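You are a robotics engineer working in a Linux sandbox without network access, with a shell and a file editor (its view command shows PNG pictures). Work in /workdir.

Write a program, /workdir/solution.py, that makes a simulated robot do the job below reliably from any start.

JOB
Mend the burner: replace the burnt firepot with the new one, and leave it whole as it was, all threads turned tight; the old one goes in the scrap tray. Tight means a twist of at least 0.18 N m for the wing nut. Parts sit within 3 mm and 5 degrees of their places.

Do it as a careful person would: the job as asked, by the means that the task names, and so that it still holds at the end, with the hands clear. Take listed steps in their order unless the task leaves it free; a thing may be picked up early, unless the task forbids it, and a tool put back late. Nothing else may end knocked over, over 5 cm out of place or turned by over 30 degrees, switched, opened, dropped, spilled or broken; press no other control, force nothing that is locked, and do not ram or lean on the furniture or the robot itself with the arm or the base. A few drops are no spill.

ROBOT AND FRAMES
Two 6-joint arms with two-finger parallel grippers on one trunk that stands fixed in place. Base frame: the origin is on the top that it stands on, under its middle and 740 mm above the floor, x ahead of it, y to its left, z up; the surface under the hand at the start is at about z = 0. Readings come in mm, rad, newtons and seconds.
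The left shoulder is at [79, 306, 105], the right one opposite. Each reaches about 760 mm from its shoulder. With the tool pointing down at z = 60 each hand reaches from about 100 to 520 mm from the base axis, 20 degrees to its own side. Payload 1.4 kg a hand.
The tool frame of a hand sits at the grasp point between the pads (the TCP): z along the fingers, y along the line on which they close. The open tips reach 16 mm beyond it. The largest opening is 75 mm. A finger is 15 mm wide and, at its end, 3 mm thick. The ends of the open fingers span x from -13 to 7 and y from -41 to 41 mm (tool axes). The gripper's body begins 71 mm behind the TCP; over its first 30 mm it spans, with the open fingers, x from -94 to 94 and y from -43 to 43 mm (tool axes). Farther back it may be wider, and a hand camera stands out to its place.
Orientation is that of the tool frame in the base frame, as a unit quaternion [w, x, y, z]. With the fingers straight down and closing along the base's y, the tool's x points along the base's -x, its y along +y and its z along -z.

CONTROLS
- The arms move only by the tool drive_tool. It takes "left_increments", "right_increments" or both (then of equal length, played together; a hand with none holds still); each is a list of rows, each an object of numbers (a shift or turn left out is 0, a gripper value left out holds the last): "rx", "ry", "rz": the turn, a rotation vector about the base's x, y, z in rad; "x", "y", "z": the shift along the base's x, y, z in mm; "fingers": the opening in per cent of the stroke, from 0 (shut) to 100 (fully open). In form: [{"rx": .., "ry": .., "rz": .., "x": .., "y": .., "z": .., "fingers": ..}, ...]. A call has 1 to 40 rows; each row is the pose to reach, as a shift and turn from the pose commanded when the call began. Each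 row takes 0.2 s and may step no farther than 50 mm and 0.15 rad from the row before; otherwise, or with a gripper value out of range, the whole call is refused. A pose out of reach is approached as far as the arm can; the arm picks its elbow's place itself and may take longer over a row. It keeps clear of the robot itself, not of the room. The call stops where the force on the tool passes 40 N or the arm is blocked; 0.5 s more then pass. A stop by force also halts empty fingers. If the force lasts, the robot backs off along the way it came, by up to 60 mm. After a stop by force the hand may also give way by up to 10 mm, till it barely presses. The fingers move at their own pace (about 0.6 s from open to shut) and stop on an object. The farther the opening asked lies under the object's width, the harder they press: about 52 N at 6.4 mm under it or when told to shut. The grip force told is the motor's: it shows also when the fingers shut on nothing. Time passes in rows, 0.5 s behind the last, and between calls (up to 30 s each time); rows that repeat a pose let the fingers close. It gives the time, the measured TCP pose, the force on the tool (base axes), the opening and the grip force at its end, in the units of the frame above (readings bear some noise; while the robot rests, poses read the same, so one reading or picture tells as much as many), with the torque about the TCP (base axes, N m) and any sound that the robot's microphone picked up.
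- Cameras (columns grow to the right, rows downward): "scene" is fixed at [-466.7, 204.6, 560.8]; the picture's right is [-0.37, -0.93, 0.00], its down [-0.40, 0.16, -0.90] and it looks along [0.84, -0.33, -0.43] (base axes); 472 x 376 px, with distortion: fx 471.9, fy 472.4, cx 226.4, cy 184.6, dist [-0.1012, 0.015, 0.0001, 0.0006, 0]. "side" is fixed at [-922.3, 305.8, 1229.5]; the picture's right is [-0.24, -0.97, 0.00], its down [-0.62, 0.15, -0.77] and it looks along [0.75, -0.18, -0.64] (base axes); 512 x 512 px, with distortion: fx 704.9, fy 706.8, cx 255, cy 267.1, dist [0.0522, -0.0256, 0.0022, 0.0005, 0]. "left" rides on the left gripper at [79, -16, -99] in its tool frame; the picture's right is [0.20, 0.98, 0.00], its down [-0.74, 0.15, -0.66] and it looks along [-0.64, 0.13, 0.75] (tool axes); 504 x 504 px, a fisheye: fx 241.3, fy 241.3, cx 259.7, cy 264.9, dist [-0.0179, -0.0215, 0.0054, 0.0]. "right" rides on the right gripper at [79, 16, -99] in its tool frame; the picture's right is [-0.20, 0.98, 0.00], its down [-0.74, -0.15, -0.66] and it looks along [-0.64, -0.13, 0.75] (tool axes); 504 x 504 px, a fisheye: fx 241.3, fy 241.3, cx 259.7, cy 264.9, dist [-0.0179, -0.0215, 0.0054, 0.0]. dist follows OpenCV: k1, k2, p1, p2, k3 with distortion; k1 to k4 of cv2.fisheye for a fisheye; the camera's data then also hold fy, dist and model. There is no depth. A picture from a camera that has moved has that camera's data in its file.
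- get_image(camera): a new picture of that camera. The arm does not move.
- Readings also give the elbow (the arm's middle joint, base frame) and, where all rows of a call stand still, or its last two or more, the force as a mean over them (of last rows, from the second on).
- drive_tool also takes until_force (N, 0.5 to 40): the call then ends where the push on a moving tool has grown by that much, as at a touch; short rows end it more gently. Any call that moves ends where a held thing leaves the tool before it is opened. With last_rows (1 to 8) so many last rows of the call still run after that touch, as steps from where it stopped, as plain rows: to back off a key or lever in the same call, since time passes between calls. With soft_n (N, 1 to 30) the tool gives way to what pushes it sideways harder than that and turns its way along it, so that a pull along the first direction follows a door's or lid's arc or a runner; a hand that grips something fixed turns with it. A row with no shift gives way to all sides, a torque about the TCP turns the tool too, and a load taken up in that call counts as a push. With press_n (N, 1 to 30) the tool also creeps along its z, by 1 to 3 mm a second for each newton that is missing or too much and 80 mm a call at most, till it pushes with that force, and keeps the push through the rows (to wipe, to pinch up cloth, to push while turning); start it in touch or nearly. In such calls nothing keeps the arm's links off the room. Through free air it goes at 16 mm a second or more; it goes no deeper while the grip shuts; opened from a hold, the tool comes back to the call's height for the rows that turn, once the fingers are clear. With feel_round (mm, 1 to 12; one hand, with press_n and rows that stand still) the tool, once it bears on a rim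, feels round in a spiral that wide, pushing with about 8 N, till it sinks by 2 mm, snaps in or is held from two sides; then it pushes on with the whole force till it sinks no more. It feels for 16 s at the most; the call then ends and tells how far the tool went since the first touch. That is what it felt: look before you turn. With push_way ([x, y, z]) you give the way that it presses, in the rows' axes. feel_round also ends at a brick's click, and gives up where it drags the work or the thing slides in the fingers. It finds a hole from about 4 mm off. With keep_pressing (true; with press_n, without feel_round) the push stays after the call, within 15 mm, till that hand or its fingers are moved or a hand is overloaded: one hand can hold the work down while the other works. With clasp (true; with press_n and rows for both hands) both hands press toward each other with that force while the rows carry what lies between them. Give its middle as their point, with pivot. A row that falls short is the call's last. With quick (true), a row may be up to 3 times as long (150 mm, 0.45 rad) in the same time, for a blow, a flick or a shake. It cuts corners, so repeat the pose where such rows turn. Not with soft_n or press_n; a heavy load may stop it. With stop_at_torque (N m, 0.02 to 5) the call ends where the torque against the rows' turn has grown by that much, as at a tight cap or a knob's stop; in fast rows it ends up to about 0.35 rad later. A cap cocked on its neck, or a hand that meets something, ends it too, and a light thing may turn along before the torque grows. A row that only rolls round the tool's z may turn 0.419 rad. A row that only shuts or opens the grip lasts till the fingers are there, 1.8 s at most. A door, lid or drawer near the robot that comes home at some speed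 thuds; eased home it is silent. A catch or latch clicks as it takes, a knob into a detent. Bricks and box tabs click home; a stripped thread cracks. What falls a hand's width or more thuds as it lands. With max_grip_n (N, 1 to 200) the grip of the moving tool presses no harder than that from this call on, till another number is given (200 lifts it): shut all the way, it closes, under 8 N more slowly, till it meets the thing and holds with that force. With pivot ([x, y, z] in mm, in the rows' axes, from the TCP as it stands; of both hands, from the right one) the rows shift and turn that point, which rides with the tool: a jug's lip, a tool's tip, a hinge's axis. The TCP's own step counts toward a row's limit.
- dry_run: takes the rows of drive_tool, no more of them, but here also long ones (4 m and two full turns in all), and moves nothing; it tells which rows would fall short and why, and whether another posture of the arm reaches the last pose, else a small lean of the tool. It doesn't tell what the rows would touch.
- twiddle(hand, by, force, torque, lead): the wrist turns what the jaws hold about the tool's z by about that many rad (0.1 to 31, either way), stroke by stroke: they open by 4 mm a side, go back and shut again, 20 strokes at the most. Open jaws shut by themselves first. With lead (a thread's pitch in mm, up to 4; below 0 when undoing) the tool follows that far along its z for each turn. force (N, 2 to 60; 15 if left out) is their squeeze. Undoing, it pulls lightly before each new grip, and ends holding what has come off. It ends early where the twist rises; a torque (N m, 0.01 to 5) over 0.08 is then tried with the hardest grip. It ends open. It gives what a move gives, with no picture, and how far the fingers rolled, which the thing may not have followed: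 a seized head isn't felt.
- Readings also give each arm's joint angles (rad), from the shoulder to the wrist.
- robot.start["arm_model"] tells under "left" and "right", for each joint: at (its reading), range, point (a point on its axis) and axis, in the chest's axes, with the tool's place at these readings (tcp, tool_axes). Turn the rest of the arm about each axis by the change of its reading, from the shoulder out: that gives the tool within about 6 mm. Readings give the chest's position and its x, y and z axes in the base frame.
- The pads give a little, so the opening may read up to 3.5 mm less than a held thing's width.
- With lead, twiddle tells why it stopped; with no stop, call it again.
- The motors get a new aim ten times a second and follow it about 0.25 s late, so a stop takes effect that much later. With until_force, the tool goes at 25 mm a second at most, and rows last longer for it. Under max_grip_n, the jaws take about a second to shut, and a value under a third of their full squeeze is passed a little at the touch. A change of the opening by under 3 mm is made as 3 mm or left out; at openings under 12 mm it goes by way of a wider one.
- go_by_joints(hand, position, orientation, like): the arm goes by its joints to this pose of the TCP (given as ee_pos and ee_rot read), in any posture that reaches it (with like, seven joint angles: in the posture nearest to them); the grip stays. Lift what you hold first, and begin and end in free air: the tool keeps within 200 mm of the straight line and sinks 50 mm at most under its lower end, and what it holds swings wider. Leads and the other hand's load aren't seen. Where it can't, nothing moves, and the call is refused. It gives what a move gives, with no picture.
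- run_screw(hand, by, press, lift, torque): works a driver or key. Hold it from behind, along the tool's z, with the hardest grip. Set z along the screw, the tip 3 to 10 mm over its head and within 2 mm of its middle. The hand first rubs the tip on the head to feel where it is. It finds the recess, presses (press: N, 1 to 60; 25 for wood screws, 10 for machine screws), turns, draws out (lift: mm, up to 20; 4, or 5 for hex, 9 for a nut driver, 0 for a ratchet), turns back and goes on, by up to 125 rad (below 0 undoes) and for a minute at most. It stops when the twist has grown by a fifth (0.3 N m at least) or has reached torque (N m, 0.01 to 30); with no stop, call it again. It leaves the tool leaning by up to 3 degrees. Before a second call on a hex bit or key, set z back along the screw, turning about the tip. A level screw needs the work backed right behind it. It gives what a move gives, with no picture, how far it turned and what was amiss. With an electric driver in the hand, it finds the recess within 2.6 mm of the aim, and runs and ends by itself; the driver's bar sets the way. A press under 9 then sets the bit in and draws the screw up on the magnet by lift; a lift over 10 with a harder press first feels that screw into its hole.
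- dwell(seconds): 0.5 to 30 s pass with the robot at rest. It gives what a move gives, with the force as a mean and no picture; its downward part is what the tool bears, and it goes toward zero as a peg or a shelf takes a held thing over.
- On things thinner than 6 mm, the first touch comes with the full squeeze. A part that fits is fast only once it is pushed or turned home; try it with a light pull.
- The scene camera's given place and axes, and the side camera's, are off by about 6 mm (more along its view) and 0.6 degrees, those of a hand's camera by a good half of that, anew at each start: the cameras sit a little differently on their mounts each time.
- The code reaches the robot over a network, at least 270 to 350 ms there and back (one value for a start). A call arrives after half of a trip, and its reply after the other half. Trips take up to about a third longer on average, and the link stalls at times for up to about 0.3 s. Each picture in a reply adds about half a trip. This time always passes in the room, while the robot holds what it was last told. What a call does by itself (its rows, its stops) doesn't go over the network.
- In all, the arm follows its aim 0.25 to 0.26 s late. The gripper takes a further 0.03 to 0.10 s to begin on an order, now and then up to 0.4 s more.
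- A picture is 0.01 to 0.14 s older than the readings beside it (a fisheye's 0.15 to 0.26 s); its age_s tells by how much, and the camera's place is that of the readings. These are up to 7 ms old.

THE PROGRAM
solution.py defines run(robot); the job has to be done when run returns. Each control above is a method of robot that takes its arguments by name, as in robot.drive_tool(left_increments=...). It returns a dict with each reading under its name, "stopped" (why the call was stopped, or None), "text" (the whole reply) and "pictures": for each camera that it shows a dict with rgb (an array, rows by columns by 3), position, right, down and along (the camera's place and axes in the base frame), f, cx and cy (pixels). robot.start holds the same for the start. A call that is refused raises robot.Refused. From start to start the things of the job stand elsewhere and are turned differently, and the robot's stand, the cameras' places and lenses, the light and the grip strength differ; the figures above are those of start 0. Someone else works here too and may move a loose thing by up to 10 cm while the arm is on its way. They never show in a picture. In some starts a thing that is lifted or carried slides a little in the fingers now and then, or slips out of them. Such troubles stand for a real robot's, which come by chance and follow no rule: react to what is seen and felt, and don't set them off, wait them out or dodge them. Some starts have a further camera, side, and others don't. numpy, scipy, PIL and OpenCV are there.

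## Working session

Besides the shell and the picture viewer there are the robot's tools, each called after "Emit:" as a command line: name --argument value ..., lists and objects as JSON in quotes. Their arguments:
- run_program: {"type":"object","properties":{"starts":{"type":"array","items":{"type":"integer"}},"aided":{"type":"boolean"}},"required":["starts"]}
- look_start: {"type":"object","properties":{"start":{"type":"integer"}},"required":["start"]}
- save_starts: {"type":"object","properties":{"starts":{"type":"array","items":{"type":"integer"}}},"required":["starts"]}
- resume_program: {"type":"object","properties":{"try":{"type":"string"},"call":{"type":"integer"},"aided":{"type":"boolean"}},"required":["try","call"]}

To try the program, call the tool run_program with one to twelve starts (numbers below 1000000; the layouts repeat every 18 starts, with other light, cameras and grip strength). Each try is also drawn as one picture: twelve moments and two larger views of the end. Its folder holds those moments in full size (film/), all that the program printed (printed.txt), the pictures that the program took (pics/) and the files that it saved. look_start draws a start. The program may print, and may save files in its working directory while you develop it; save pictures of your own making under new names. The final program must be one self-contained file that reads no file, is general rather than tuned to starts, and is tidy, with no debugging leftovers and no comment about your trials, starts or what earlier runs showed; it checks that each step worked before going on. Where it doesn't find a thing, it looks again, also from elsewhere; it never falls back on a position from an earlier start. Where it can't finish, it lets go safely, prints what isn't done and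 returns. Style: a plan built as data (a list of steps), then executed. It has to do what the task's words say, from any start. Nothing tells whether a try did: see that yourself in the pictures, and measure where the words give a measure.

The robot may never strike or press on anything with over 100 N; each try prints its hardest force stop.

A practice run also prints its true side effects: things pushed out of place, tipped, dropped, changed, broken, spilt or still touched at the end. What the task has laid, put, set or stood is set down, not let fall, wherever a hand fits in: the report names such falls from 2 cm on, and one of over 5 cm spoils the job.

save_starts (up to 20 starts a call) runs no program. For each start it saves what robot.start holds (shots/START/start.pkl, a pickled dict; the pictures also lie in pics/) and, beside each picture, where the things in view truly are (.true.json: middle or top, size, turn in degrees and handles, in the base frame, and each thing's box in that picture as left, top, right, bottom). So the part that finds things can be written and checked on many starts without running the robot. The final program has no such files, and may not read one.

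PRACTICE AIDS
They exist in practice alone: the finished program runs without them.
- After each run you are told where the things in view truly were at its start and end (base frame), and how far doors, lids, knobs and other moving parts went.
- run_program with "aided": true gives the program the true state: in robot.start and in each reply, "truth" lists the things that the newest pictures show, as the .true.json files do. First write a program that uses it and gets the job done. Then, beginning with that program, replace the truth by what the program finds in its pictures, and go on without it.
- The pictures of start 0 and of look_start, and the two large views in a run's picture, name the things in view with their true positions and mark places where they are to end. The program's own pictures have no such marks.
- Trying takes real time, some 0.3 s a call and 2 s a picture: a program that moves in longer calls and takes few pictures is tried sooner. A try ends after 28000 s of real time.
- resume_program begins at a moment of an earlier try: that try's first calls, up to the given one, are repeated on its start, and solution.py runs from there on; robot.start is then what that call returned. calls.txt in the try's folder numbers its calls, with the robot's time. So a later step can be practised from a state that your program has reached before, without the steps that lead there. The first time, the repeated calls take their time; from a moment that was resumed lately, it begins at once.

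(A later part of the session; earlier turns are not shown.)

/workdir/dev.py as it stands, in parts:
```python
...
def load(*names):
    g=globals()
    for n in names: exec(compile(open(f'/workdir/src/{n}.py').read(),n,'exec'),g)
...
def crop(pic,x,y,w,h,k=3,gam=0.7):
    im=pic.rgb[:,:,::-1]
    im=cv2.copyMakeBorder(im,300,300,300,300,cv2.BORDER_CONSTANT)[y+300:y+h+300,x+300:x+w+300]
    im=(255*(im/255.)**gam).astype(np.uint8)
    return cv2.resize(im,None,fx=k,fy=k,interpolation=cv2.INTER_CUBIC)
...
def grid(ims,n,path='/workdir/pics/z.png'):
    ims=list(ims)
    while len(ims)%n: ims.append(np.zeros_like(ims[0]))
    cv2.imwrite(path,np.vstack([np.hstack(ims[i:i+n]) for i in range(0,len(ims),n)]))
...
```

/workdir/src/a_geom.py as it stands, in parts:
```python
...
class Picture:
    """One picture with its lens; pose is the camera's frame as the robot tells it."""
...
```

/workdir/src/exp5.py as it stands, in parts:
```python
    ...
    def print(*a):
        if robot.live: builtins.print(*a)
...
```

```bash
cd /workdir && cat src/e_hand.py src/rec.py; cat src/exp5.py; cat dev.py; cat offline.py show_truth.py
```

```text
# ---------------------------------------------------------------- one arm, its hand and its camera

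FRICTION = np.array([0.0045, 0.0095, 0.0095, 0.005, 0.006, 0.007])
STROKE = 75.0


class Hand:
    """Moves one arm and keeps an estimate of where its fingers truly are.

    The estimate adds to the readings: an offset for each joint, a small step at the tool, and, since
    both are learnt from views of the burner, the burner's place (x, y, yaw)."""

    def __init__(self, robot, side):
        self.robot, self.side = robot, side
        self.linkage = Linkage(robot.start, side)
        self.take(robot.start)
        self.aim = self.angles.copy()
        self.mount = inv(self.linkage.tool(self.angles)) @ Picture(robot.start["pictures"][side]).pose
        self.errors = np.zeros(15)
        self.errors[6] = -1.5
        self.cover = np.diag(np.r_[np.radians([1.2, 1, 2, 2.5, 2.5, 4]), 1.2, 1.2, 1.2, [0.004] * 3, 30, 30, 0.2] ** 2)
        self.seen_at = self.angles.copy()

    def take(self, reply):
        self.reply = reply
        self.angles = self.linkage.angles(reply[self.side + "_joint angles"])
        self.force = np.array(reply[self.side + "_force"], float)
        self.torque = np.array(reply[self.side + "_ft_torque"], float)
        self.gap = float(reply[self.side + "_finger_gap"])

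    def tool_at(self, angles, errors=None):
        errors = self.errors if errors is None else errors
        return nudged(self.linkage.tool(angles + errors[:6]), errors[6:12])

    @property
    def tool(self):
        return self.tool_at(self.angles)

    @property
    def burner(self):
        return flat(*self.errors[12:])

    def solve(self, pose):
        """The readings at which the tool truly has this pose, and their distance from the joints' ends."""
        angles, room = self.linkage.solve(pose @ inv(nudged(np.eye(4), self.errors[6:12])))
        angles = angles - self.errors[:6]
        return angles, min((angles - self.linkage.low).min(), (self.linkage.high - angles).min(),
                           room if room < self.linkage.room(angles + self.errors[:6]) else np.inf)

    def drive(self, aims, opening=None, free=True, **options):
        """Send the joints' aims as rows; tells why the call stopped, or None."""
        aims = [np.clip(a, self.linkage.low + 0.002, self.linkage.high - 0.002) for a in aims]
        openings = opening if isinstance(opening, list) else [opening] * len(aims)
        for first in range(0, len(aims), 40):
            origin, rows = self.linkage.tool(self.aim), []
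            for aim, opening in zip(aims[first:first + 40], openings[first:]):
                pose = self.linkage.tool(aim)
                step = np.r_[pose[:3, 3] - origin[:3, 3], turn_of(pose[:3, :3] @ origin[:3, :3].T)]
                rows.append(dict(zip(("x", "y", "z", "rx", "ry", "rz"), map(float, step))))
                if opening is not None:
                    rows[-1]["fingers"] = float(np.clip(100 * opening / STROKE, 0, 100))
            self.take(self.robot.drive_tool(**{self.side + "_increments": rows}, **options))
            self.aim = aim
            if self.reply["stopped"]:
                self.aim = self.angles.copy()
                return self.reply["stopped"]
        if free:
            self.aim = self.angles + np.clip(self.aim - self.angles, -1.5 * FRICTION, 1.5 * FRICTION)
        return None

    def ahead(self, goals):
        """Aims that make the joints follow these goals in spite of their friction."""
        aims, last, lead = [], self.angles, np.clip(self.aim - self.angles, -FRICTION, FRICTION)
        for goal in goals:
            moving = np.abs(goal - last) > 0.0012
            lead = np.where(moving, np.sign(goal - last) * FRICTION, lead * 0.5)
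            last = np.where(moving, goal, last)
            aims.append(last + lead)
        return aims

    def line(self, pose, step=30.0, swing=0.11, origin=None):
        """Joint goals along the straight way to a pose."""
        origin = self.tool if origin is None else origin
        about = turn_of(pose[:3, :3] @ origin[:3, :3].T)
        count = int(max(1, np.ceil(norm(pose[:3, 3] - origin[:3, 3]) / step), np.ceil(norm(about) / swing)))
        return [self.solve(frame(origin[:3, 3] + (pose[:3, 3] - origin[:3, 3]) * s,
                                 turn(about * s) @ origin[:3, :3]))[0] for s in np.arange(1, count + 1) / count]

    def arc(self, goal, origin=None):
        """Joint goals along the even turn of all joints to a goal."""
        origin = self.angles if origin is None else origin
        for count in range(1, 200):
            goals = [origin + (goal - origin) * k / count for k in range(count + 1)]
            poses = [self.linkage.tool(g) for g in goals]
            steps = np.array([apart(a, b) for a, b in zip(poses, poses[1:])])
            if np.linalg.norm(steps[:, :3], axis=1).max() < 34 and np.linalg.norm(steps[:, 3:], axis=1).max() < 0.11:
                break
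        return goals[1:]

    def reach(self, pose, within=1.0, step=30.0, opening=None, tries=4):
        """Go straight to a pose through free air, and trim till the tool is within so many mm of it."""
        for attempt in range(tries):
            off = apart(self.tool, pose)
            if attempt and norm(off[:3]) < within and norm(off[3:]) < 0.006 * max(within, 1.3):
                break
            stopped = self.drive(self.ahead(self.line(pose, step)), opening)
            if stopped:
                return stopped
        return None

    def grip(self, opening, **options):
        return self.drive([self.aim] * 2, opening, free=False, **options)

    def look(self):
        """A picture from the hand's camera, with the camera's pose as well as it is known."""
        picture = Picture(self.robot.get_image(camera=self.side)["pictures"][self.side])
        picture.pose = self.tool @ self.mount
        picture.screens = [(finger_shape(self.gap), inv(self.mount), 1.5)]
        return picture

    def find_mount(self, picture):
        """Set the camera's place on the hand from the fingers in its picture."""
        fit = locate(picture, finger_shape(self.gap), inv(self.mount), doubt(3.5, 0.2, self.mount[:3, 3]), reach=18)
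        if fit.share > 0.6:
            self.mount = inv(fit.pose)
        return fit.share

    def burner_in_view(self):
        """Where the burner should be in the camera's frame, and how that changes with the errors."""
        def pose(errors):
            return inv(self.tool_at(self.angles, errors) @ self.mount) @ flat(*errors[12:])
        moved = np.abs(self.angles - self.seen_at) @ [2, 2, 2, 1, 1, 0.5]
        self.seen_at = self.angles.copy()
        self.cover[6:12, 6:12] += np.diag([0.5] * 3 + [0.002] * 3) ** 2 * min(0.1 + moved, 1.5)
        guess = pose(self.errors)
        return guess, np.stack([apart(guess, pose(self.errors + 1e-4 * way)) * 1e4 for way in np.eye(15)], -1)

    def see_burner(self, picture, shape, screens=()):
        """Fit the burner in a picture and learn from it."""
        guess, slope = self.burner_in_view()
        cover = slope @ self.cover @ slope.T
        loose = 4 * cover + doubt(1.5, 0.6, (0, 0, 70))
        spread = np.sqrt(np.diag(cover))
        fits = [locate(picture, shape, nudged(guess, [0, 0, 0, 0, 0, yaw]), loose, picture.screens + list(screens),
                       reach=int(np.clip(6 + 4 * spread[:3].max(), 8, 70)))
                for yaw in ([0] if spread[5] < 0.03 else np.radians([0, -4, 4, -8, 8, -12, 12, -16, 16]))]
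        fit = max(fits, key=lambda f: f.merit)
        fit.off = apart(guess, fit.pose)
        if fit.share > 0.45 and fit.count > 60:
            gain = self.cover @ slope.T @ np.linalg.inv(cover + 4 * fit.cover + doubt(0.1, 0.05, (0, 0, 70)))
            self.errors = self.errors + gain @ apart(guess, fit.pose)
            self.cover = self.cover - gain @ slope @ self.cover
            picture.pose = self.tool @ self.mount
        return fit
import pickle as _pk, time as _tm
class Recorder:
    """Development only: keeps every call and reply; can first play back an earlier log."""
    def __init__(self, robot, replay=None):
        self.robot=robot; self.Refused=robot.Refused if robot else ValueError; self.old=[]
        if replay:
            self.old=_pk.load(open(replay[0],'rb'))[:replay[1]+1]
        self.start=self.old[0][2] if replay else robot.start
        self.log=[('start',{},self.start)]
    def __getattr__(self,name):
        def call(**k):
            i=len(self.log)
            if i<len(self.old):
                assert self.old[i][0]==name,(i,name,self.old[i][0])
                self.log.append(self.old[i]); return self.old[i][2]
            if self.robot is None: raise SystemExit('end of log')
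            r=getattr(self.robot,name)(**k); self.log.append((name,k,r)); return r
        return call
    @property
    def live(self): return len(self.log)>=len(self.old)
    def save(self):
        if self.robot is not None: _pk.dump(self.log,open('log.pkl','wb'))
np.set_printoptions(precision=2,suppress=True,linewidth=170)
def things(r,name): return [t for t in r['truth'] if t['name']==name and 'centre' in t]
def run(robot):
    robot=Recorder(robot,('/workdir/runs/005_start9/log.pkl',142))
    try: go(robot)
    finally: robot.save()
def go(robot):
    import builtins
    def print(*a):
        if robot.live: builtins.print(*a)
    r=robot.start
    t=things(r,'baffle bar')[0]; c=np.array(t['centre'])
    H=Hand(robot,'left' if c[1]>60 else 'right')
    H.errors[12:]=[c[0],c[1],np.radians(t['yaw'])]; H.cover[12:,12:]=np.diag([1,1,1e-4])
    print('mount',H.find_mount(Picture(r['pictures'][H.side])))
    W=base_shape().add(pot_shape(False),frame((0,0,22))).add(bar_shape(),frame((0,0,82)))
    def see(tag=''):
        p=H.look(); f=H.see_burner(p,W); 
        print(tag,len(robot.log)-1,'see',round(f.share,2),round(f.count),f.off*[1,1,1,57,57,57],'tool',(inv(H.burner)@H.tool)[:3,3],[(n['centre'],n['yaw'],n['tilt']) for n in things(robot.log[-1][2],'wing nut')][-1:])
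    def at(x,y,z,yaw): return H.burner@frame((x,y,z),spin(np.radians(yaw))@DOWN)
    up=H.tool.copy(); up[2,3]=160; H.reach(up,10)
    for a in ((0,0,160,90),(30,20,150,150),(-30,20,150,30),(68,20,130,90)):
        G=at(*a); H.drive(H.ahead(H.arc(H.solve(G)[0]))); print(apart(H.tool,G)*[1,1,1,57,57,57]); see()
    for a in ((68,0,125,90),(68,0,125,0),(68,0,104,0)):
        n=len(robot.log); H.reach(at(*a),.6,opening=55); print(len(robot.log)-n,apart(H.tool,at(*a))*[1,1,1,57,57,57],H.angles); see()
    H.reach(at(*a),.6); see()
    H.grip(0); print(H.gap,H.force,H.torque,H.reply['right_grasp_force']); see()
    z=104
    for k in range(9):
        # slow at first
        angs=[1,2,3,4,6,8,12,20,40,60,90,120,150,180] if k==0 else [90,180]
        last=0
        for g in angs:
            n=int(np.ceil((g-last)/6)); goals=[H.solve(at(68,0,z+g/360*1.25,b))[0] for b in np.linspace(last,g,n+1)[1:]]
            st=H.drive(H.ahead(goals)); last=g
            T=inv(H.burner)@H.tool
            print(g,st,T[:3,3],round(np.degrees(yaw_of(T@frame(axes=DOWN))),1),H.force,H.torque,H.gap)
        z+=.625
        see('turned'); H.grip(55)
        goals=[H.solve(at(68,0,z+2,b))[0] for b in np.linspace(180,0,30)[1:]]
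        H.drive(H.ahead(goals)); see('back'); H.reach(at(68,0,z,0),.6); H.grip(0); print(H.gap,H.force,H.torque)

    def state(tag):
        T=inv(H.burner)@H.tool; n=things(H.reply,'wing nut')
        print(tag,len(robot.log)-1,H.reply['t'],H.reply['stopped'],T[:3,3],round(np.degrees(yaw_of(T@frame(axes=DOWN))),1),H.force,H.torque[2],H.gap,[(k['centre'],k['yaw'],k['tilt']) for k in n][-1:])
    def sweep(z0,z1,a,b,n): return [H.solve(at(68,0,z0+(z1-z0)*s,a+(b-a)*s))[0] for s in np.arange(1,n+1)/n]
    z=108.5
    for k in range(12):
        H.drive(H.ahead(sweep(z,z+.5,0,180,11)),quick=True); z+=.5; state('turn')
        if k>=2:
            z0=(inv(H.burner)@H.tool)[2,3]
            H.drive(H.ahead(sweep(z,z+7,180,180,2)),free=False); state('pull')
            if (inv(H.burner)@H.tool)[2,3]-z0>4: break
            H.drive(H.ahead(sweep(z,z,180,180,1)),free=False)
        g=[H.aim]*3+H.ahead(sweep(z,z,180,0,9)); H.drive(g,55,quick=True); state('back')
        if k%3==2: see()
        H.reach(at(68,0,z,0),1.0,tries=2); H.grip(0); state('shut')
    print(H.reply['text'])
    see('off'); H.reach(at(68,0,130,180)); see('up'); state('up')
    H.reach(at(68,0,z+4,180),.6); see('over'); state('over')
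    for d in (2,0,-2,-4):
        H.drive(H.ahead(sweep(z+d,z+d,180,180,1)),free=False); state('down')
    for k in range(3):
        H.drive(H.ahead(sweep(z-4,z-4.5,180,0,22)),free=False); z-=.5; state('turn')
        H.drive(H.ahead(sweep(z,z+6,0,0,2)),free=False); state('pull')
        H.drive(H.ahead(sweep(z,z,0,0,1)),free=False); state('down')
        H.drive([H.aim]*3+H.ahead(sweep(z,z,0,180,9)),55,quick=True); see(); H.reach(at(68,0,z,180),1.0,tries=2); H.grip(0); state('shut')
import numpy as np, cv2, json, pickle, glob, sys, time, os
np.set_printoptions(precision=2,suppress=True,linewidth=170)
def load(*names):
    g=globals()
    for n in names: exec(compile(open(f'/workdir/src/{n}.py').read(),n,'exec'),g)
load('a_geom')
def getpic(path):
    d=json.load(open(path[:-4]+'.json')); d['rgb']=cv2.imread(path)[:,:,::-1]
    return Picture(d)
def crop(pic,x,y,w,h,k=3,gam=0.7):
    im=pic.rgb[:,:,::-1]
    im=cv2.copyMakeBorder(im,300,300,300,300,cv2.BORDER_CONSTANT)[y+300:y+h+300,x+300:x+w+300]
    im=(255*(im/255.)**gam).astype(np.uint8)
    return cv2.resize(im,None,fx=k,fy=k,interpolation=cv2.INTER_CUBIC)
def dots(im,uv,x,y,k,col=(0,255,0),r=1):
    for u,v in uv:
        if abs(u)<3000 and abs(v)<3000: cv2.circle(im,(int(round(((u-x+.5)*k-.5)*16)),int(round(((v-y+.5)*k-.5)*16))),int(r*16),col,-1,cv2.LINE_AA,4)
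    return im
def overlay(pic,items,w=260,h=190,k=3,at=None,r=1):
    """items: list of (shape, pose in camera frame)"""
    uvs=[pic.pixels(carry(T,s.showing(inv(T)[:3,3])[:,:3])) for s,T in items]
    c=(uvs[0].max(0)+uvs[0].min(0))/2 if at is None else at
    x,y=int(np.clip(c[0],0,504)-w/2),int(np.clip(c[1],0,504)-h/2)
    im=crop(pic,x,y,w,h,k)
    for uv,col in zip(uvs,[(0,255,0),(255,0,255),(255,255,0),(0,0,255),(255,0,0)]*3): dots(im,uv,x,y,k,col,r)
    return im
def grid(ims,n,path='/workdir/pics/z.png'):
    ims=list(ims)
    while len(ims)%n: ims.append(np.zeros_like(ims[0]))
    cv2.imwrite(path,np.vstack([np.hstack(ims[i:i+n]) for i in range(0,len(ims),n)]))
load('b_fit')
def bundle(build,x0,items,free=None,iters=6,spreads=(1.5,1.2,1,1,.8,.8),verbose=True):
    """items: list of [pic, pose, screens, key]; build(params dict,key)->Shape with stable edge order"""
    P=dict(x0); names=free or list(P)
    for it in range(iters):
        H=np.zeros((len(names),)*2); g=np.zeros(len(names)); cache={}
        for item in items:
            pic,T,scr,key=item[:4]
            if key not in cache:
                s=build(P,key); D=[]
                for n in names:
                    Q=dict(P);Q[n]+=1e-2; s2=build(Q,key)
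                    from scipy.spatial import cKDTree
                    _,j=cKDTree(s2.edges[:,:3]).query(s.edges[:,:3])
                    d=(s2.edges[j,:3]-s.edges[:,:3])/1e-2; d[np.linalg.norm(d,axis=1)>5]=0
                    D.append(d)
                cache[key]=(s,np.stack(D,-1),cKDTree(s.edges[:,:3]))
            s,D,tree=cache[key]
            cov=item[4] if len(item)>4 else doubt(20,10)
            g0=item[5] if len(item)>5 else T
            f=settle(pic,s,T,g0,cov,scr,spreads=(spreads[it],)*3); T=item[1]=f.pose
            pts,uv,nr,w=outline(pic,s,T,scr)
            off,tr=nearest_edges(pic,uv,nr,spreads[it]); h=w*tr/(tr+.15)
            J=np.einsum('ni,nij->nj',nr,slopes(pic,T,pts))
            Jp=np.einsum('nj,njk->nk',J[:,:3],D[tree.query(pts)[1]])
            A=J.T@(J*h[:,None])+np.linalg.inv(cov); Bm=J.T@(Jp*h[:,None])
            H+=Jp.T@(Jp*h[:,None])-Bm.T@np.linalg.solve(A,Bm)
            g+=Jp.T@(h*off)-Bm.T@np.linalg.solve(A,J.T@(h*off)-np.linalg.inv(cov)@apart(g0,T))
        d=np.linalg.solve(H+np.eye(len(names))*2,g)
        for n,v in zip(names,d): P[n]+=v
    if verbose: print({n:(round(float(P[n]),2),round(float(e),2)) for n,e in zip(names,np.sqrt(np.diag(np.linalg.inv(H+1e-3*np.eye(len(names))))))})
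    return P
def tool_of(r,h):
    q=r[h+'_ee_rot']; return frame(r[h+'_ee_pos'],Rotation.from_quat(list(q[1:])+list(q[:1])).as_matrix())
load('c_arm','d_models')
def whole():
    return base_shape().add(pot_shape(False),frame((0,0,22))).add(bar_shape(),frame((0,0,82)))
def truth(r,name):
    t=[t for t in r['truth'] if t['name']==name and 'centre' in t][0]
    return flat(t['centre'][0],t['centre'][1],np.radians(t['yaw']))
import sys
sys.argv=['x']
exec(open('/workdir/solution.py').read())
run(None)
import json,pickle
for s in range(17):
    d=pickle.load(open(f'shots/{s}/start.pkl','rb'))
    print('==',s,list(d['pictures'].keys()) if 'pictures' in d else [k for k in d if isinstance(d[k],dict)], d['left_ee_pos'],d['right_ee_pos'],d['chest position'])
    seen={}
    for c in ['scene','side','left','right']:
        try: t=json.load(open(f'shots/{s}/pics/000_{c}.true.json'))
        except: continue
        for th in t['things']:
            key=(th['name'],str(th.get('centre')))
            seen.setdefault(key,(th,[]))[1].append(c+('' if 'box' in th else '-'))
    for k,(th,cs) in seen.items():
        if 'centre' in th: print('  ',th['name'],th['centre'],th['size'],th['yaw'],th['foot_top_z'],cs)
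    p=d['pictures']['scene']; print('   scene',p['position'],p['along'],p['f'],p['rgb'].shape)
```

View /workdir/start0/pics/000_scene.png

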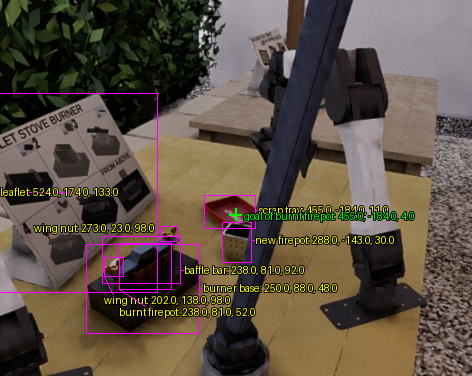

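View /workdir/start0/pics/000_side.png

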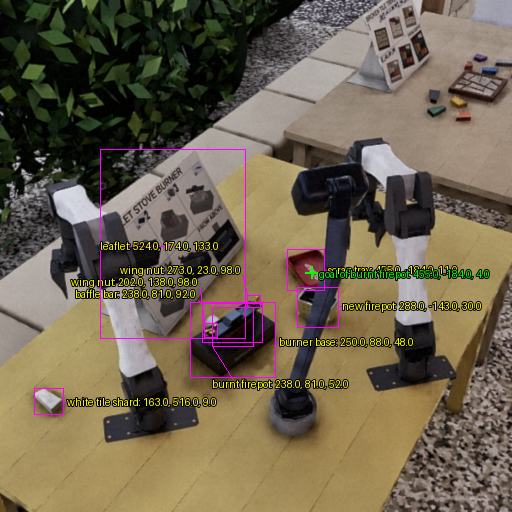

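```bash
cd /workdir && python show_truth.py | cut -c1-170 | head -190
```

```text
== 0 ['scene', 'right', 'left', 'side'] [377.9, 411.4, 123.3] [396.5, -295.4, 124.6] [0.1, 0.1, 105.0]
   burner base [250.0, 88.0, 48.0] [180.0, 134.0, 95.0] -58.0 [0.0, 95.0] ['scene', 'side', 'left', 'right-']
   new firepot [288.0, -143.0, 30.0] [90.0, 54.0, 60.0] 48.0 [0.0, 60.0] ['scene', 'side', 'left-', 'right']
   baffle bar [238.0, 81.0, 92.0] [164.0, 28.0, 20.0] -58.0 [82.0, 102.0] ['scene', 'side', 'left-', 'right-']
   wing nut [202.0, 138.0, 98.0] [38.0, 15.0, 22.0] -58.0 [87.0, 109.0] ['scene', 'side', 'left-', 'right-']
   wing nut [273.0, 23.0, 98.0] [38.0, 15.0, 22.0] -58.0 [87.0, 109.0] ['scene', 'side', 'left-', 'right-']
   burnt firepot [238.0, 81.0, 52.0] [90.0, 54.0, 60.0] -58.0 [22.0, 82.0] ['scene', 'side', 'left-', 'right-']
   scrap tray [455.0, -184.0, 11.0] [130.0, 100.0, 22.0] 11.0 [0.0, 22.0] ['scene', 'side', 'left-', 'right']
   white tile shard [163.0, 516.0, 9.0] [63.0, 33.0, 17.0] -136.0 [0.0, 17.0] ['scene-', 'side', 'left', 'right-']
   leaflet [524.0, 174.0, 133.0] [420.0, 193.0, 265.0] -40.0 [0.0, 265.0] ['scene', 'side', 'left', 'right']
   scene [-466.7  204.6  560.8] [ 0.8402 -0.3321 -0.4287] 471.9 (376, 472, 3)
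== 1 ['scene', 'right', 'left', 'side'] [396.1, 295.2, 121.0] [397.4, -295.3, 124.0] [0.1, -0.0, 105.0]
   burner base [399.0, 183.0, 48.0] [180.0, 134.0, 95.0] -23.0 [0.0, 95.0] ['scene', 'side', 'left', 'right']
   new firepot [224.0, -56.0, 30.0] [90.0, 54.0, 60.0] 174.0 [0.0, 60.0] ['scene', 'side', 'left-', 'right']
   baffle bar [394.0, 169.0, 92.0] [164.0, 28.0, 20.0] -23.0 [82.0, 102.0] ['scene', 'side', 'left', 'right-']
   wing nut [331.0, 195.0, 98.0] [38.0, 15.0, 22.0] -23.0 [87.0, 109.0] ['scene', 'side', 'left', 'right-']
   wing nut [456.0, 142.0, 98.0] [38.0, 15.0, 22.0] -23.0 [87.0, 109.0] ['scene', 'side', 'left', 'right-']
   burnt firepot [394.0, 169.0, 52.0] [90.0, 54.0, 60.0] -23.0 [22.0, 82.0] ['scene', 'side', 'left', 'right-']
   scrap tray [430.0, -177.0, 11.0] [130.0, 100.0, 22.0] 64.0 [0.0, 22.0] ['scene', 'side', 'left', 'right']
   leaflet [647.0, 148.0, 133.0] [420.0, 193.0, 265.0] -83.0 [0.0, 265.0] ['scene', 'side', 'left', 'right']
   white tile shard [630.0, 500.0, 9.0] [63.0, 33.0, 17.0] 179.0 [0.0, 17.0] ['scene', 'side', 'left-', 'right-']
   scene [-421.5  961.6  457.3] [ 0.6355 -0.7366 -0.2316] 471.9 (376, 472, 3)
== 2 ['scene', 'right', 'left', 'side'] [397.6, 295.4, 121.1] [396.7, -295.6, 124.1] [-0.2, 0.2, 105.1]
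   burner base [303.0, -61.0, 48.0] [180.0, 134.0, 95.0] -68.0 [0.0, 95.0] ['scene', 'side', 'left', 'right']
   new firepot [408.0, -207.0, 30.0] [90.0, 54.0, 60.0] 22.0 [0.0, 60.0] ['scene', 'side', 'left-', 'right']
   baffle bar [289.0, -67.0, 92.0] [164.0, 28.0, 20.0] -68.0 [82.0, 102.0] ['scene', 'side', 'left-', 'right']
   wing nut [263.0, -4.0, 98.0] [38.0, 15.0, 22.0] -68.0 [87.0, 109.0] ['scene', 'side', 'left-', 'right-']
   wing nut [314.0, -130.0, 98.0] [38.0, 15.0, 22.0] -68.0 [87.0, 109.0] ['scene', 'side', 'left-', 'right']
   burnt firepot [289.0, -67.0, 52.0] [90.0, 54.0, 60.0] -68.0 [22.0, 82.0] ['scene', 'side', 'left-', 'right']
   white tile shard [304.0, 374.0, 9.0] [63.0, 33.0, 17.0] -136.0 [0.0, 17.0] ['scene', 'side', 'left', 'right-']
   leaflet [549.0, 60.0, 133.0] [420.0, 193.0, 265.0] -31.0 [0.0, 265.0] ['scene', 'side', 'left', 'right']
   scrap tray [743.0, -276.0, 11.0] [130.0, 100.0, 22.0] 82.0 [0.0, 22.0] ['scene', 'side', 'left-', 'right']
   scene [-468.  -176.   363.2] [ 0.9795  0.0862 -0.182 ] 413.4 (376, 472, 3)
== 3 ['scene', 'right', 'left', 'side'] [291.2, 378.9, 131.1] [398.3, -295.2, 116.9] [0.2, -0.0, 104.9]
   burner base [313.0, -40.0, 48.0] [180.0, 134.0, 95.0] -64.0 [0.0, 95.0] ['scene', 'side', 'left', 'right']
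   new firepot [312.0, -230.0, 30.0] [90.0, 54.0, 60.0] 135.0 [0.0, 60.0] ['scene', 'side', 'left-', 'right']
   baffle bar [300.0, -46.0, 92.0] [164.0, 28.0, 20.0] -64.0 [82.0, 102.0] ['scene', 'side', 'left-', 'right']
   wing nut [270.0, 15.0, 98.0] [38.0, 15.0, 22.0] -64.0 [87.0, 109.0] ['scene', 'side', 'left-', 'right-']
   wing nut [330.0, -107.0, 98.0] [38.0, 15.0, 22.0] -64.0 [87.0, 109.0] ['scene', 'side', 'left-', 'right']
   burnt firepot [300.0, -46.0, 52.0] [90.0, 54.0, 60.0] -64.0 [22.0, 82.0] ['scene', 'side', 'left-', 'right']
   scrap tray [467.0, -332.0, 11.0] [130.0, 100.0, 22.0] 51.0 [0.0, 22.0] ['scene', 'side', 'left-', 'right']
   white tile shard [127.0, 480.0, 9.0] [63.0, 33.0, 17.0] -136.0 [0.0, 17.0] ['scene', 'side', 'left', 'right-']
   leaflet [444.0, 139.0, 133.0] [420.0, 193.0, 265.0] -47.0 [0.0, 265.0] ['scene', 'side', 'left', 'right']
   scene [-1248.1   240.2   757.8] [ 0.9279 -0.1742 -0.3297] 471.9 (376, 472, 3)
== 4 ['scene', 'right', 'left', 'side'] [387.1, 221.6, 126.8] [396.8, -295.9, 124.4] [-0.1, -0.0, 105.0]
   burner base [175.0, 56.0, 48.0] [180.0, 134.0, 95.0] -35.0 [0.0, 95.0] ['scene', 'side', 'left', 'right-']
   new firepot [366.0, 58.0, 30.0] [90.0, 54.0, 60.0] -60.0 [0.0, 60.0] ['scene', 'side', 'left', 'right']
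   baffle bar [167.0, 43.0, 92.0] [164.0, 28.0, 20.0] -35.0 [82.0, 102.0] ['scene', 'side', 'left-', 'right-']
   wing nut [111.0, 82.0, 98.0] [38.0, 15.0, 22.0] -35.0 [87.0, 109.0] ['scene', 'side', 'left-', 'right-']
   wing nut [223.0, 5.0, 98.0] [38.0, 15.0, 22.0] -35.0 [87.0, 109.0] ['scene', 'side', 'left-', 'right-']
   burnt firepot [167.0, 43.0, 52.0] [90.0, 54.0, 60.0] -35.0 [22.0, 82.0] ['scene', 'side', 'left-', 'right-']
   leaflet [399.0, 327.0, 133.0] [420.0, 193.0, 265.0] -13.0 [0.0, 265.0] ['scene', 'side', 'left', 'right']
   scrap tray [692.0, 88.0, 11.0] [130.0, 100.0, 22.0] 101.0 [0.0, 22.0] ['scene', 'side', 'left', 'right']
   scene [-341.8 -364.7  418.8] [ 0.7986  0.5235 -0.2971] 471.9 (376, 472, 3)
== 5 ['scene', 'right', 'left', 'side'] [297.5, 243.5, 135.6] [396.7, -294.8, 124.4] [-0.0, -0.1, 105.2]
   burner base [392.0, -94.0, 48.0] [180.0, 134.0, 95.0] -32.0 [0.0, 95.0] ['scene', 'side', 'left', 'right']
   new firepot [204.0, 65.0, 30.0] [90.0, 54.0, 60.0] 14.0 [0.0, 60.0] ['scene', 'side', 'left', 'right-']
   baffle bar [385.0, -107.0, 92.0] [164.0, 28.0, 20.0] -32.0 [82.0, 102.0] ['scene', 'side', 'left', 'right']
   wing nut [327.0, -71.0, 98.0] [38.0, 15.0, 22.0] -32.0 [87.0, 109.0] ['scene', 'side', 'left', 'right-']
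   wing nut [442.0, -143.0, 98.0] [38.0, 15.0, 22.0] -32.0 [87.0, 109.0] ['scene', 'side', 'left', 'right']
   burnt firepot [385.0, -107.0, 52.0] [90.0, 54.0, 60.0] -32.0 [22.0, 82.0] ['scene', 'side', 'left', 'right']
   scrap tray [454.0, -355.0, 11.0] [130.0, 100.0, 22.0] 51.0 [0.0, 22.0] ['scene', 'side', 'left', 'right']
   leaflet [530.0, 124.0, 133.0] [420.0, 193.0, 265.0] -48.0 [0.0, 265.0] ['scene', 'side', 'left', 'right']
   white tile shard [127.0, 480.0, 9.0] [63.0, 33.0, 17.0] -136.0 [0.0, 17.0] ['scene-', 'side', 'left', 'right-']
   scene [-320.8  362.   456.6] [ 0.7736 -0.5371 -0.3361] 471.1 (376, 472, 3)
== 6 ['scene', 'right', 'left', 'side'] [397.1, 299.9, 127.9] [396.7, -296.1, 124.5] [0.0, -0.0, 105.0]
   burner base [312.0, -173.0, 48.0] [180.0, 134.0, 95.0] 8.0 [0.0, 95.0] ['scene', 'side', 'left-', 'right']
   new firepot [515.0, -257.0, 30.0] [90.0, 54.0, 60.0] 143.0 [0.0, 60.0] ['scene', 'side', 'left-', 'right']
   baffle bar [314.0, -188.0, 92.0] [164.0, 28.0, 20.0] 8.0 [82.0, 102.0] ['scene', 'side', 'left-', 'right']
   wing nut [247.0, -197.0, 98.0] [38.0, 15.0, 22.0] 8.0 [87.0, 109.0] ['scene', 'side', 'left-', 'right-']
   wing nut [382.0, -178.0, 98.0] [38.0, 15.0, 22.0] 8.0 [87.0, 109.0] ['scene', 'side', 'left-', 'right']
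   burnt firepot [314.0, -188.0, 52.0] [90.0, 54.0, 60.0] 8.0 [22.0, 82.0] ['scene', 'side', 'left-', 'right']
   leaflet [480.0, 196.0, 133.0] [420.0, 193.0, 265.0] 16.0 [0.0, 265.0] ['scene', 'side', 'left', 'right']
   scrap tray [612.0, -77.0, 11.0] [130.0, 100.0, 22.0] 131.0 [0.0, 22.0] ['scene', 'side', 'left-', 'right']
   scene [1607.4 -236.4  560.1] [-0.9449  0.0566 -0.3224] 471.9 (376, 472, 3)
== 7 ['scene', 'right', 'left', 'side'] [289.3, 372.4, 123.8] [393.0, -298.0, 126.4] [-0.1, 0.2, 105.0]
   burner base [251.0, 82.0, 48.0] [180.0, 134.0, 95.0] -92.0 [0.0, 95.0] ['scene', 'side', 'left', 'right']
   new firepot [369.0, -102.0, 30.0] [90.0, 54.0, 60.0] -4.0 [0.0, 60.0] ['scene', 'side', 'left-', 'right']
   baffle bar [236.0, 82.0, 92.0] [164.0, 28.0, 20.0] -92.0 [82.0, 102.0] ['scene', 'side', 'left', 'right-']
   wing nut [238.0, 150.0, 98.0] [38.0, 15.0, 22.0] -92.0 [87.0, 109.0] ['scene', 'side', 'left-', 'right-']
   wing nut [234.0, 14.0, 98.0] [38.0, 15.0, 22.0] -92.0 [87.0, 109.0] ['scene', 'side', 'left-', 'right-']
   burnt firepot [236.0, 82.0, 52.0] [90.0, 54.0, 60.0] -92.0 [22.0, 82.0] ['scene', 'side', 'left', 'right-']
   scrap tray [510.0, -273.0, 11.0] [130.0, 100.0, 22.0] 12.0 [0.0, 22.0] ['scene', 'side', 'left-', 'right']
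   white tile shard [163.0, 516.0, 9.0] [63.0, 33.0, 17.0] -136.0 [0.0, 17.0] ['scene', 'side', 'left', 'right-']
   leaflet [548.0, 154.0, 133.0] [420.0, 193.0, 265.0] -38.0 [0.0, 265.0] ['scene', 'side', 'left', 'right']
   scene [-826.6  173.8  569.6] [ 0.939  -0.1589 -0.3051] 471.9 (376, 472, 3)
== 8 ['scene', 'right', 'left', 'side'] [397.7, 295.2, 152.2] [397.4, -295.6, 124.2] [-0.2, -0.0, 105.0]
   burner base [252.0, -53.0, 48.0] [180.0, 134.0, 95.0] -46.0 [0.0, 95.0] ['scene', 'side', 'left-', 'right']
   new firepot [444.0, 173.0, 30.0] [90.0, 54.0, 60.0] -95.0 [0.0, 60.0] ['scene', 'side', 'left', 'right']
   baffle bar [242.0, -63.0, 92.0] [164.0, 28.0, 20.0] -46.0 [82.0, 102.0] ['scene', 'side', 'left-', 'right']
   wing nut [194.0, -15.0, 98.0] [38.0, 15.0, 22.0] -46.0 [87.0, 109.0] ['scene', 'side', 'left-', 'right-']
   wing nut [289.0, -112.0, 98.0] [38.0, 15.0, 22.0] -46.0 [87.0, 109.0] ['scene', 'side', 'left-', 'right']
   burnt firepot [242.0, -63.0, 52.0] [90.0, 54.0, 60.0] -46.0 [22.0, 82.0] ['scene', 'side', 'left-', 'right']
   leaflet [378.0, 377.0, 133.0] [420.0, 193.0, 265.0] -3.0 [0.0, 265.0] ['scene', 'side', 'left', 'right-']
   scrap tray [471.0, -18.0, 11.0] [130.0, 100.0, 22.0] -67.0 [0.0, 22.0] ['scene', 'side', 'left', 'right']
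   scene [-413.8 -251.8  482.9] [ 0.8914  0.2965 -0.3429] 471.9 (376, 472, 3)
== 9 ['scene', 'right', 'left', 'side'] [396.7, 295.0, 121.6] [398.5, -295.6, 124.2] [-0.0, 0.0, 105.0]
   burner base [268.0, -122.0, 48.0] [180.0, 134.0, 95.0] -96.0 [0.0, 95.0] ['scene', 'side', 'left-', 'right']
   new firepot [499.0, -327.0, 30.0] [90.0, 54.0, 60.0] 51.0 [0.0, 60.0] ['scene', 'side', 'left-', 'right']
   baffle bar [253.0, -120.0, 92.0] [164.0, 28.0, 20.0] -96.0 [82.0, 102.0] ['scene', 'side', 'left-', 'right-']
   wing nut [260.0, -52.0, 98.0] [38.0, 15.0, 22.0] -96.0 [87.0, 109.0] ['scene', 'side', 'left-', 'right-']
   wing nut [246.0, -188.0, 98.0] [38.0, 15.0, 22.0] -96.0 [87.0, 109.0] ['scene', 'side', 'left-', 'right-']
   burnt firepot [253.0, -120.0, 52.0] [90.0, 54.0, 60.0] -96.0 [22.0, 82.0] ['scene', 'side', 'left-', 'right']
   scrap tray [300.0, -335.0, 11.0] [130.0, 100.0, 22.0] -76.0 [0.0, 22.0] ['scene', 'side', 'left-', 'right']
   white tile shard [680.0, 250.0, 9.0] [63.0, 33.0, 17.0] 179.0 [0.0, 17.0] ['scene-', 'side', 'left', 'right']
   leaflet [709.0, -159.0, 133.0] [420.0, 193.0, 265.0] -96.0 [0.0, 265.0] ['scene', 'side', 'left', 'right']
   scene [875.7 491.3 543.3] [-0.5775 -0.685  -0.4442] 462.7 (376, 472, 3)
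== 10 ['scene', 'right', 'left', 'side'] [395.8, 295.0, 124.8] [396.8, -295.2, 124.1] [0.1, -0.1, 105.1]
   burner base [272.0, 325.0, 48.0] [180.0, 134.0, 95.0] -90.0 [0.0, 95.0] ['scene', 'side', 'left', 'right-']
   new firepot [408.0, 297.0, 30.0] [90.0, 54.0, 60.0] -112.0 [0.0, 60.0] ['scene', 'side', 'left', 'right-']
   baffle bar [257.0, 326.0, 92.0] [164.0, 28.0, 20.0] -90.0 [82.0, 102.0] ['scene', 'side', 'left', 'right-']
   wing nut [257.0, 394.0, 98.0] [38.0, 15.0, 22.0] -90.0 [87.0, 109.0] ['scene', 'side', 'left', 'right-']
   wing nut [256.0, 258.0, 98.0] [38.0, 15.0, 22.0] -90.0 [87.0, 109.0] ['scene', 'side', 'left-', 'right-']
   burnt firepot [257.0, 326.0, 52.0] [90.0, 54.0, 60.0] -90.0 [22.0, 82.0] ['scene', 'side', 'left', 'right-']
   leaflet [687.0, 374.0, 133.0] [420.0, 193.0, 265.0] -100.0 [0.0, 265.0] ['scene', 'side', 'left', 'right']
   scrap tray [534.0, -29.0, 11.0] [130.0, 100.0, 22.0] 13.0 [0.0, 22.0] ['scene', 'side', 'left', 'right']
   scene [-160.7  943.   464.5] [ 0.5884 -0.7467 -0.3103] 411.9 (376, 472, 3)
== 11 ['scene', 'right', 'left', 'side'] [386.6, 221.5, 127.5] [396.6, -295.6, 124.0] [0.1, -0.0, 104.9]
   burner base [220.0, 113.0, 48.0] [180.0, 134.0, 95.0] -48.0 [0.0, 95.0] ['scene', 'side', 'left', 'right-']
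   new firepot [456.0, -126.0, 30.0] [90.0, 54.0, 60.0] -167.0 [0.0, 60.0] ['scene', 'side', 'left', 'right']
   baffle bar [209.0, 102.0, 92.0] [164.0, 28.0, 20.0] -48.0 [82.0, 102.0] ['scene', 'side', 'left-', 'right-']
   wing nut [163.0, 153.0, 98.0] [38.0, 15.0, 22.0] -48.0 [87.0, 109.0] ['scene', 'side', 'left-', 'right-']
   wing nut [254.0, 52.0, 98.0] [38.0, 15.0, 22.0] -48.0 [87.0, 109.0] ['scene', 'side', 'left-', 'right-']
   burnt firepot [209.0, 102.0, 52.0] [90.0, 54.0, 60.0] -48.0 [22.0, 82.0] ['scene', 'side', 'left-', 'right-']
   leaflet [419.0, 356.0, 133.0] [420.0, 193.0, 265.0] -1.0 [0.0, 265.0] ['scene', 'side', 'left', 'right']
   scrap tray [610.0, 112.0, 11.0] [130.0, 100.0, 22.0] -20.0 [0.0, 22.0] ['scene', 'side', 'left', 'right']
   scene [1207.3 -304.8  365.8] [-0.922   0.2959 -0.2496] 413.5 (376, 472, 3)
== 12 ['scene', 'right', 'left', 'side'] [396.6, 295.6, 121.3] [397.6, -294.9, 124.5] [0.0, 0.2, 104.8]
   burner base [304.0, -141.0, 48.0] [180.0, 134.0, 95.0] -79.0 [0.0, 95.0] ['scene', 'side', 'left-', 'right']
   new firepot [226.0, -433.0, 30.0] [90.0, 54.0, 60.0] -127.0 [0.0, 60.0] ['scene', 'side', 'left-', 'right']
   baffle bar [289.0, -144.0, 92.0] [164.0, 28.0, 20.0] -79.0 [82.0, 102.0] ['scene', 'side', 'left-', 'right']
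   wing nut [276.0, -77.0, 98.0] [38.0, 15.0, 22.0] -79.0 [87.0, 109.0] ['scene', 'side', 'left-', 'right-']
   wing nut [303.0, -211.0, 98.0] [38.0, 15.0, 22.0] -79.0 [87.0, 109.0] ['scene', 'side', 'left-', 'right']
   burnt firepot [289.0, -144.0, 52.0] [90.0, 54.0, 60.0] -79.0 [22.0, 82.0] ['scene', 'side', 'left-', 'right']
   leaflet [650.0, -256.0, 133.0] [420.0, 193.0, 265.0] -79.0 [0.0, 265.0] ['scene', 'side', 'left', 'right']
   scrap tray [477.0, -562.0, 11.0] [130.0, 100.0, 22.0] -16.0 [0.0, 22.0] ['scene', 'side', 'left-', 'right']
   white tile shard [680.0, 250.0, 9.0] [63.0, 33.0, 17.0] 179.0 [0.0, 17.0] ['scene', 'side-', 'left', 'right']
   scene [ -277.4 -1304.1   530.2] [ 0.476   0.8268 -0.2997] 471.9 (376, 472, 3)
== 13 ['scene', 'right', 'left', 'side'] [297.5, 243.7, 130.6] [398.1, -294.4, 133.0] [0.1, -0.2, 105.1]
   burner base [266.0, 36.0, 48.0] [180.0, 134.0, 95.0] -77.0 [0.0, 95.0] ['scene', 'side', 'left', 'right']
   new firepot [432.0, -92.0, 30.0] [90.0, 54.0, 60.0] 93.0 [0.0, 60.0] ['scene', 'side', 'left', 'right']
   baffle bar [251.0, 32.0, 92.0] [164.0, 28.0, 20.0] -77.0 [82.0, 102.0] ['scene', 'side', 'left', 'right-']
   wing nut [236.0, 99.0, 98.0] [38.0, 15.0, 22.0] -77.0 [87.0, 109.0] ['scene', 'side', 'left', 'right-']
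   wing nut [266.0, -34.0, 98.0] [38.0, 15.0, 22.0] -77.0 [87.0, 109.0] ['scene', 'side', 'left-', 'right-']
   burnt firepot [251.0, 32.0, 52.0] [90.0, 54.0, 60.0] -77.0 [22.0, 82.0] ['scene', 'side', 'left', 'right-']
   leaflet [504.0, 208.0, 133.0] [420.0, 193.0, 265.0] -44.0 [0.0, 265.0] ['scene', 'side', 'left', 'right']
   scrap tray [561.0, -341.0, 11.0] [130.0, 100.0, 22.0] 62.0 [0.0, 22.0] ['scene', 'side', 'left', 'right']
   white tile shard [233.0, 445.0, 9.0] [63.0, 33.0, 17.0] -136.0 [0.0, 17.0] ['scene-', 'side', 'left', 'right-']
   scene [-389.8  208.   421.3] [ 0.9031 -0.3284 -0.2765] 450.0 (376, 472, 3)
== 14 ['scene', 'right', 'left', 'side'] [387.0, 221.2, 137.3] [396.4, -295.1, 124.5] [-0.0, 0.2, 104.9]
   burner base [210.0, -24.0, 48.0] [180.0, 134.0, 95.0] -45.0 [0.0, 95.0] ['scene', 'side', 'left', 'right']
   new firepot [273.0, -203.0, 30.0] [90.0, 54.0, 60.0] 78.0 [0.0, 60.0] ['scene', 'side', 'left-', 'right']
   baffle bar [199.0, -34.0, 92.0] [164.0, 28.0, 20.0] -45.0 [82.0, 102.0] ['scene', 'side', 'left-', 'right-']
   wing nut [152.0, 14.0, 98.0] [38.0, 15.0, 22.0] -45.0 [87.0, 109.0] ['scene', 'side', 'left-', 'right-']
   wing nut [247.0, -83.0, 98.0] [38.0, 15.0, 22.0] -45.0 [87.0, 109.0] ['scene', 'side', 'left-', 'right-']
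   burnt firepot [199.0, -34.0, 52.0] [90.0, 54.0, 60.0] -45.0 [22.0, 82.0] ['scene', 'side', 'left-', 'right-']
   leaflet [543.0, 197.0, 133.0] [420.0, 193.0, 265.0] -49.0 [0.0, 265.0] ['scene', 'side', 'left', 'right']
   scrap tray [432.0, -88.0, 11.0] [130.0, 100.0, 22.0] -7.0 [0.0, 22.0] ['scene', 'side', 'left', 'right']
   white tile shard [163.0, 516.0, 9.0] [63.0, 33.0, 17.0] -136.0 [0.0, 17.0] ['scene', 'side-', 'left-', 'right-']
   scene [1385.8  111.2  608.8] [-0.9172 -0.1893 -0.3507] 471.9 (376, 472, 3)
== 15 ['scene', 'right', 'left', 'side'] [293.9, 244.0, 147.4] [397.2, -295.2, 124.9] [0.1, 0.1, 105.0]
   burner base [235.0, 47.0, 48.0] [180.0, 134.0, 95.0] -93.0 [0.0, 95.0] ['scene', 'side', 'left', 'right']
   new firepot [236.0, -277.0, 30.0] [90.0, 54.0, 60.0] 133.0 [0.0, 60.0] ['scene', 'side', 'left-', 'right']
   baffle bar [220.0, 48.0, 92.0] [164.0, 28.0, 20.0] -93.0 [82.0, 102.0] ['scene', 'side', 'left', 'right-']
   wing nut [223.0, 116.0, 98.0] [38.0, 15.0, 22.0] -93.0 [87.0, 109.0] ['scene', 'side', 'left', 'right-']
   wing nut [217.0, -20.0, 98.0] [38.0, 15.0, 22.0] -93.0 [87.0, 109.0] ['scene', 'side', 'left-', 'right-']
   burnt firepot [220.0, 48.0, 52.0] [90.0, 54.0, 60.0] -93.0 [22.0, 82.0] ['scene', 'side', 'left', 'right-']
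   scrap tray [424.0, -283.0, 11.0] [130.0, 100.0, 22.0] 171.0 [0.0, 22.0] ['scene', 'side', 'left', 'right']
   leaflet [528.0, 121.0, 133.0] [420.0, 193.0, 265.0] -43.0 [0.0, 265.0] ['scene', 'side', 'left', 'right']
   white tile shard [163.0, 516.0, 9.0] [63.0, 33.0, 17.0] -136.0 [0.0, 17.0] ['scene', 'side-', 'left', 'right-']
   scene [-898.9  -24.7  592. ] [ 0.9428 -0.0988 -0.3184] 471.9 (376, 472, 3)
== 16 ['scene', 'right', 'left', 'side'] [395.9, 295.8, 120.1] [397.6, -295.3, 124.2] [-0.0, 0.2, 104.9]
   burner base [324.0, -146.0, 48.0] [180.0, 134.0, 95.0] -81.0 [0.0, 95.0] ['scene', 'side', 'left-', 'right']
   new firepot [352.0, -353.0, 30.0] [90.0, 54.0, 60.0] -116.0 [0.0, 60.0] ['scene', 'side', 'left-', 'right']
   baffle bar [309.0, -148.0, 92.0] [164.0, 28.0, 20.0] -81.0 [82.0, 102.0] ['scene', 'side', 'left-', 'right']
   wing nut [299.0, -81.0, 98.0] [38.0, 15.0, 22.0] -81.0 [87.0, 109.0] ['scene', 'side', 'left-', 'right-']
   wing nut [320.0, -215.0, 98.0] [38.0, 15.0, 22.0] -81.0 [87.0, 109.0] ['scene', 'side', 'left-', 'right']
   burnt firepot [309.0, -148.0, 52.0] [90.0, 54.0, 60.0] -81.0 [22.0, 82.0] ['scene', 'side', 'left-', 'right']
   leaflet [698.0, -225.0, 133.0] [420.0, 193.0, 265.0] -92.0 [0.0, 265.0] ['scene', 'side', 'left', 'right']
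   white tile shard [680.0, 250.0, 9.0] [63.0, 33.0, 17.0] 179.0 [0.0, 17.0] ['scene-', 'side-', 'left', 'right']
   scrap tray [338.0, -577.0, 11.0] [130.0, 100.0, 22.0] 23.0 [0.0, 22.0] ['scene', 'side', 'left-', 'right']
   scene [ -317.2 -1707.1   602.9] [ 0.3764  0.8763 -0.3007] 471.9 (376, 472, 3)
```

```bash
cd /workdir && cat > t10.py <<'EOF'
from dev import *
log=pickle.load(open('runs/006_start9/log.pkl','rb'))
ims=[]
for i in (163,165,170):
    p=Picture(log[i][2]['pictures']['right']); ims.append(crop(p,0,0,504,504,1,0.8))
for i in (163,165,170):
    p=Picture(log[i][2]['pictures']['right']); ims.append(crop(p,170,200,168,168,3,0.7))
grid(ims,3)
print(log[165][2]['truth'])
print(log[164][2]['text'])
EOF
python t10.py; cat runs/006_start9/printed.txt | tail -20 | cut -c1-200; ls runs/006_start9
```

```text
[{'name': 'burner base', 'centre': [268.0, -122.0, 48.0], 'size': [180.0, 134.0, 95.0], 'yaw': -96.0, 'tilt': 0, 'foot_top_z': [0.0, 95.0]}, {'name': 'new firepot', 'centre': [499.0, -327.0, 30.0], 'size': [90.0, 54.0, 60.0], 'yaw': 51.0, 'tilt': 0, 'foot_top_z': [0.0, 60.0]}, {'name': 'baffle bar', 'centre': [253.0, -120.0, 92.0], 'size': [164.0, 28.0, 20.0], 'yaw': -96.0, 'tilt': 0, 'foot_top_z': [82.0, 102.0]}, {'name': 'wing nut', 'centre': [260.0, -52.0, 98.0], 'size': [38.0, 15.0, 22.0], 'yaw': -96.0, 'tilt': 0, 'foot_top_z': [87.0, 109.0]}, {'name': 'wing nut', 'centre': [245.0, -186.0, 124.0], 'size': [38.0, 15.0, 22.0], 'yaw': 67.0, 'tilt': 1, 'foot_top_z': [113.0, 135.0]}, {'name': 'burnt firepot', 'centre': [253.0, -120.0, 52.0], 'size': [90.0, 54.0, 60.0], 'yaw': -96.0, 'tilt': 0, 'foot_top_z': [22.0, 82.0]}, {'name': 'scrap tray', 'top': [300.0, -335.0, 4.0], 'size': [124.0, 94.0], 'yaw': -76.0}, {'name': 'scrap tray', 'centre': [300.0, -335.0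, 11.0], 'size': [130.0, 100.0, 22.0], 'yaw': -76.0, 'tilt': 0, 'foot_top_z': [0.0, 22.0]}, {'name': 'white tile shard', 'centre': [680.0, 250.0, 9.0], 'size': [63.0, 33.0, 17.0], 'yaw': 179.0, 'tilt': 0, 'foot_top_z': [0.0, 17.0]}]
t: 312.4
left_ee_pos: [396.8, 295.0, 121.5]
left_ee_rot: [-0.004, 0.0, 1.0, -0.004]
left_force: [-0.3, -0.9, -0.4]
left_ft_torque: [0.02, 0.0, 0.0]
left_finger_gap: 75.0
left_grasp_force: 0.0
left_joint angles: [0.01, 0.433, 0.0, 1.312, 1.403, 1.564, 0.01]
left_elbow: [190.8, 299.0, 345.2]
right_ee_pos: [246.4, -180.4, 132.8]
right_ee_rot: [0.021, -0.677, 0.736, -0.017]
right_force: [2.2, 1.4, -1.4]
right_ft_torque: [-0.02, -0.01, -0.01]
right_finger_gap: 13.3
right_grasp_force: 53.7
right_joint angles: [0.733, -0.12, 0.0, 1.908, 1.312, 1.606, -0.756]
right_elbow: [51.0, -307.9, 367.1]
right joints allow a turn about the tool's z of: [3.142, -1.222]
chest position: [-0.0, 0.0, 105.0]
chest axes: [[1.0, 0.0, 0.0], [0.0, 1.0, 0.0], [0.0, 0.0, 1.0]]
  File "<frozen runpy>", line 88, in _run_code
  File "solution.py", line 642, in run
    try: go(robot)
         ~~^^^^^^^
  File "solution.py", line 701, in go
    H.drive(H.ahead(sweep(z-4,z-4.5,180,0,22)),free=False); z-=.5; state('turn')
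    ~~~~~~~^^^^^^^^^^^^^^^^^^^^^^^^^^^^^^^^^^^^^^^^^^^^^^^
  File "solution.py", line 523, in drive
    self.take(self.robot.drive_tool(**{self.side + "_increments": rows}, **options))
              ~~~~~~~~~~~~~~~~~~~~~^^^^^^^^^^^^^^^^^^^^^^^^^^^^^^^^^^^^^^^^^^^^^^^^
  File "solution.py", line 632, in call
    r=getattr(self.robot,name)(**k); self.log.append((name,k,r)); return r
    return self._answer()
           ~~~~~~~~~~~~^^
Refused: row 1 steps farther than a row can; nothing moved
calls.txt
film
film.png
log.pkl
pics
printed.txt
solution.py
```

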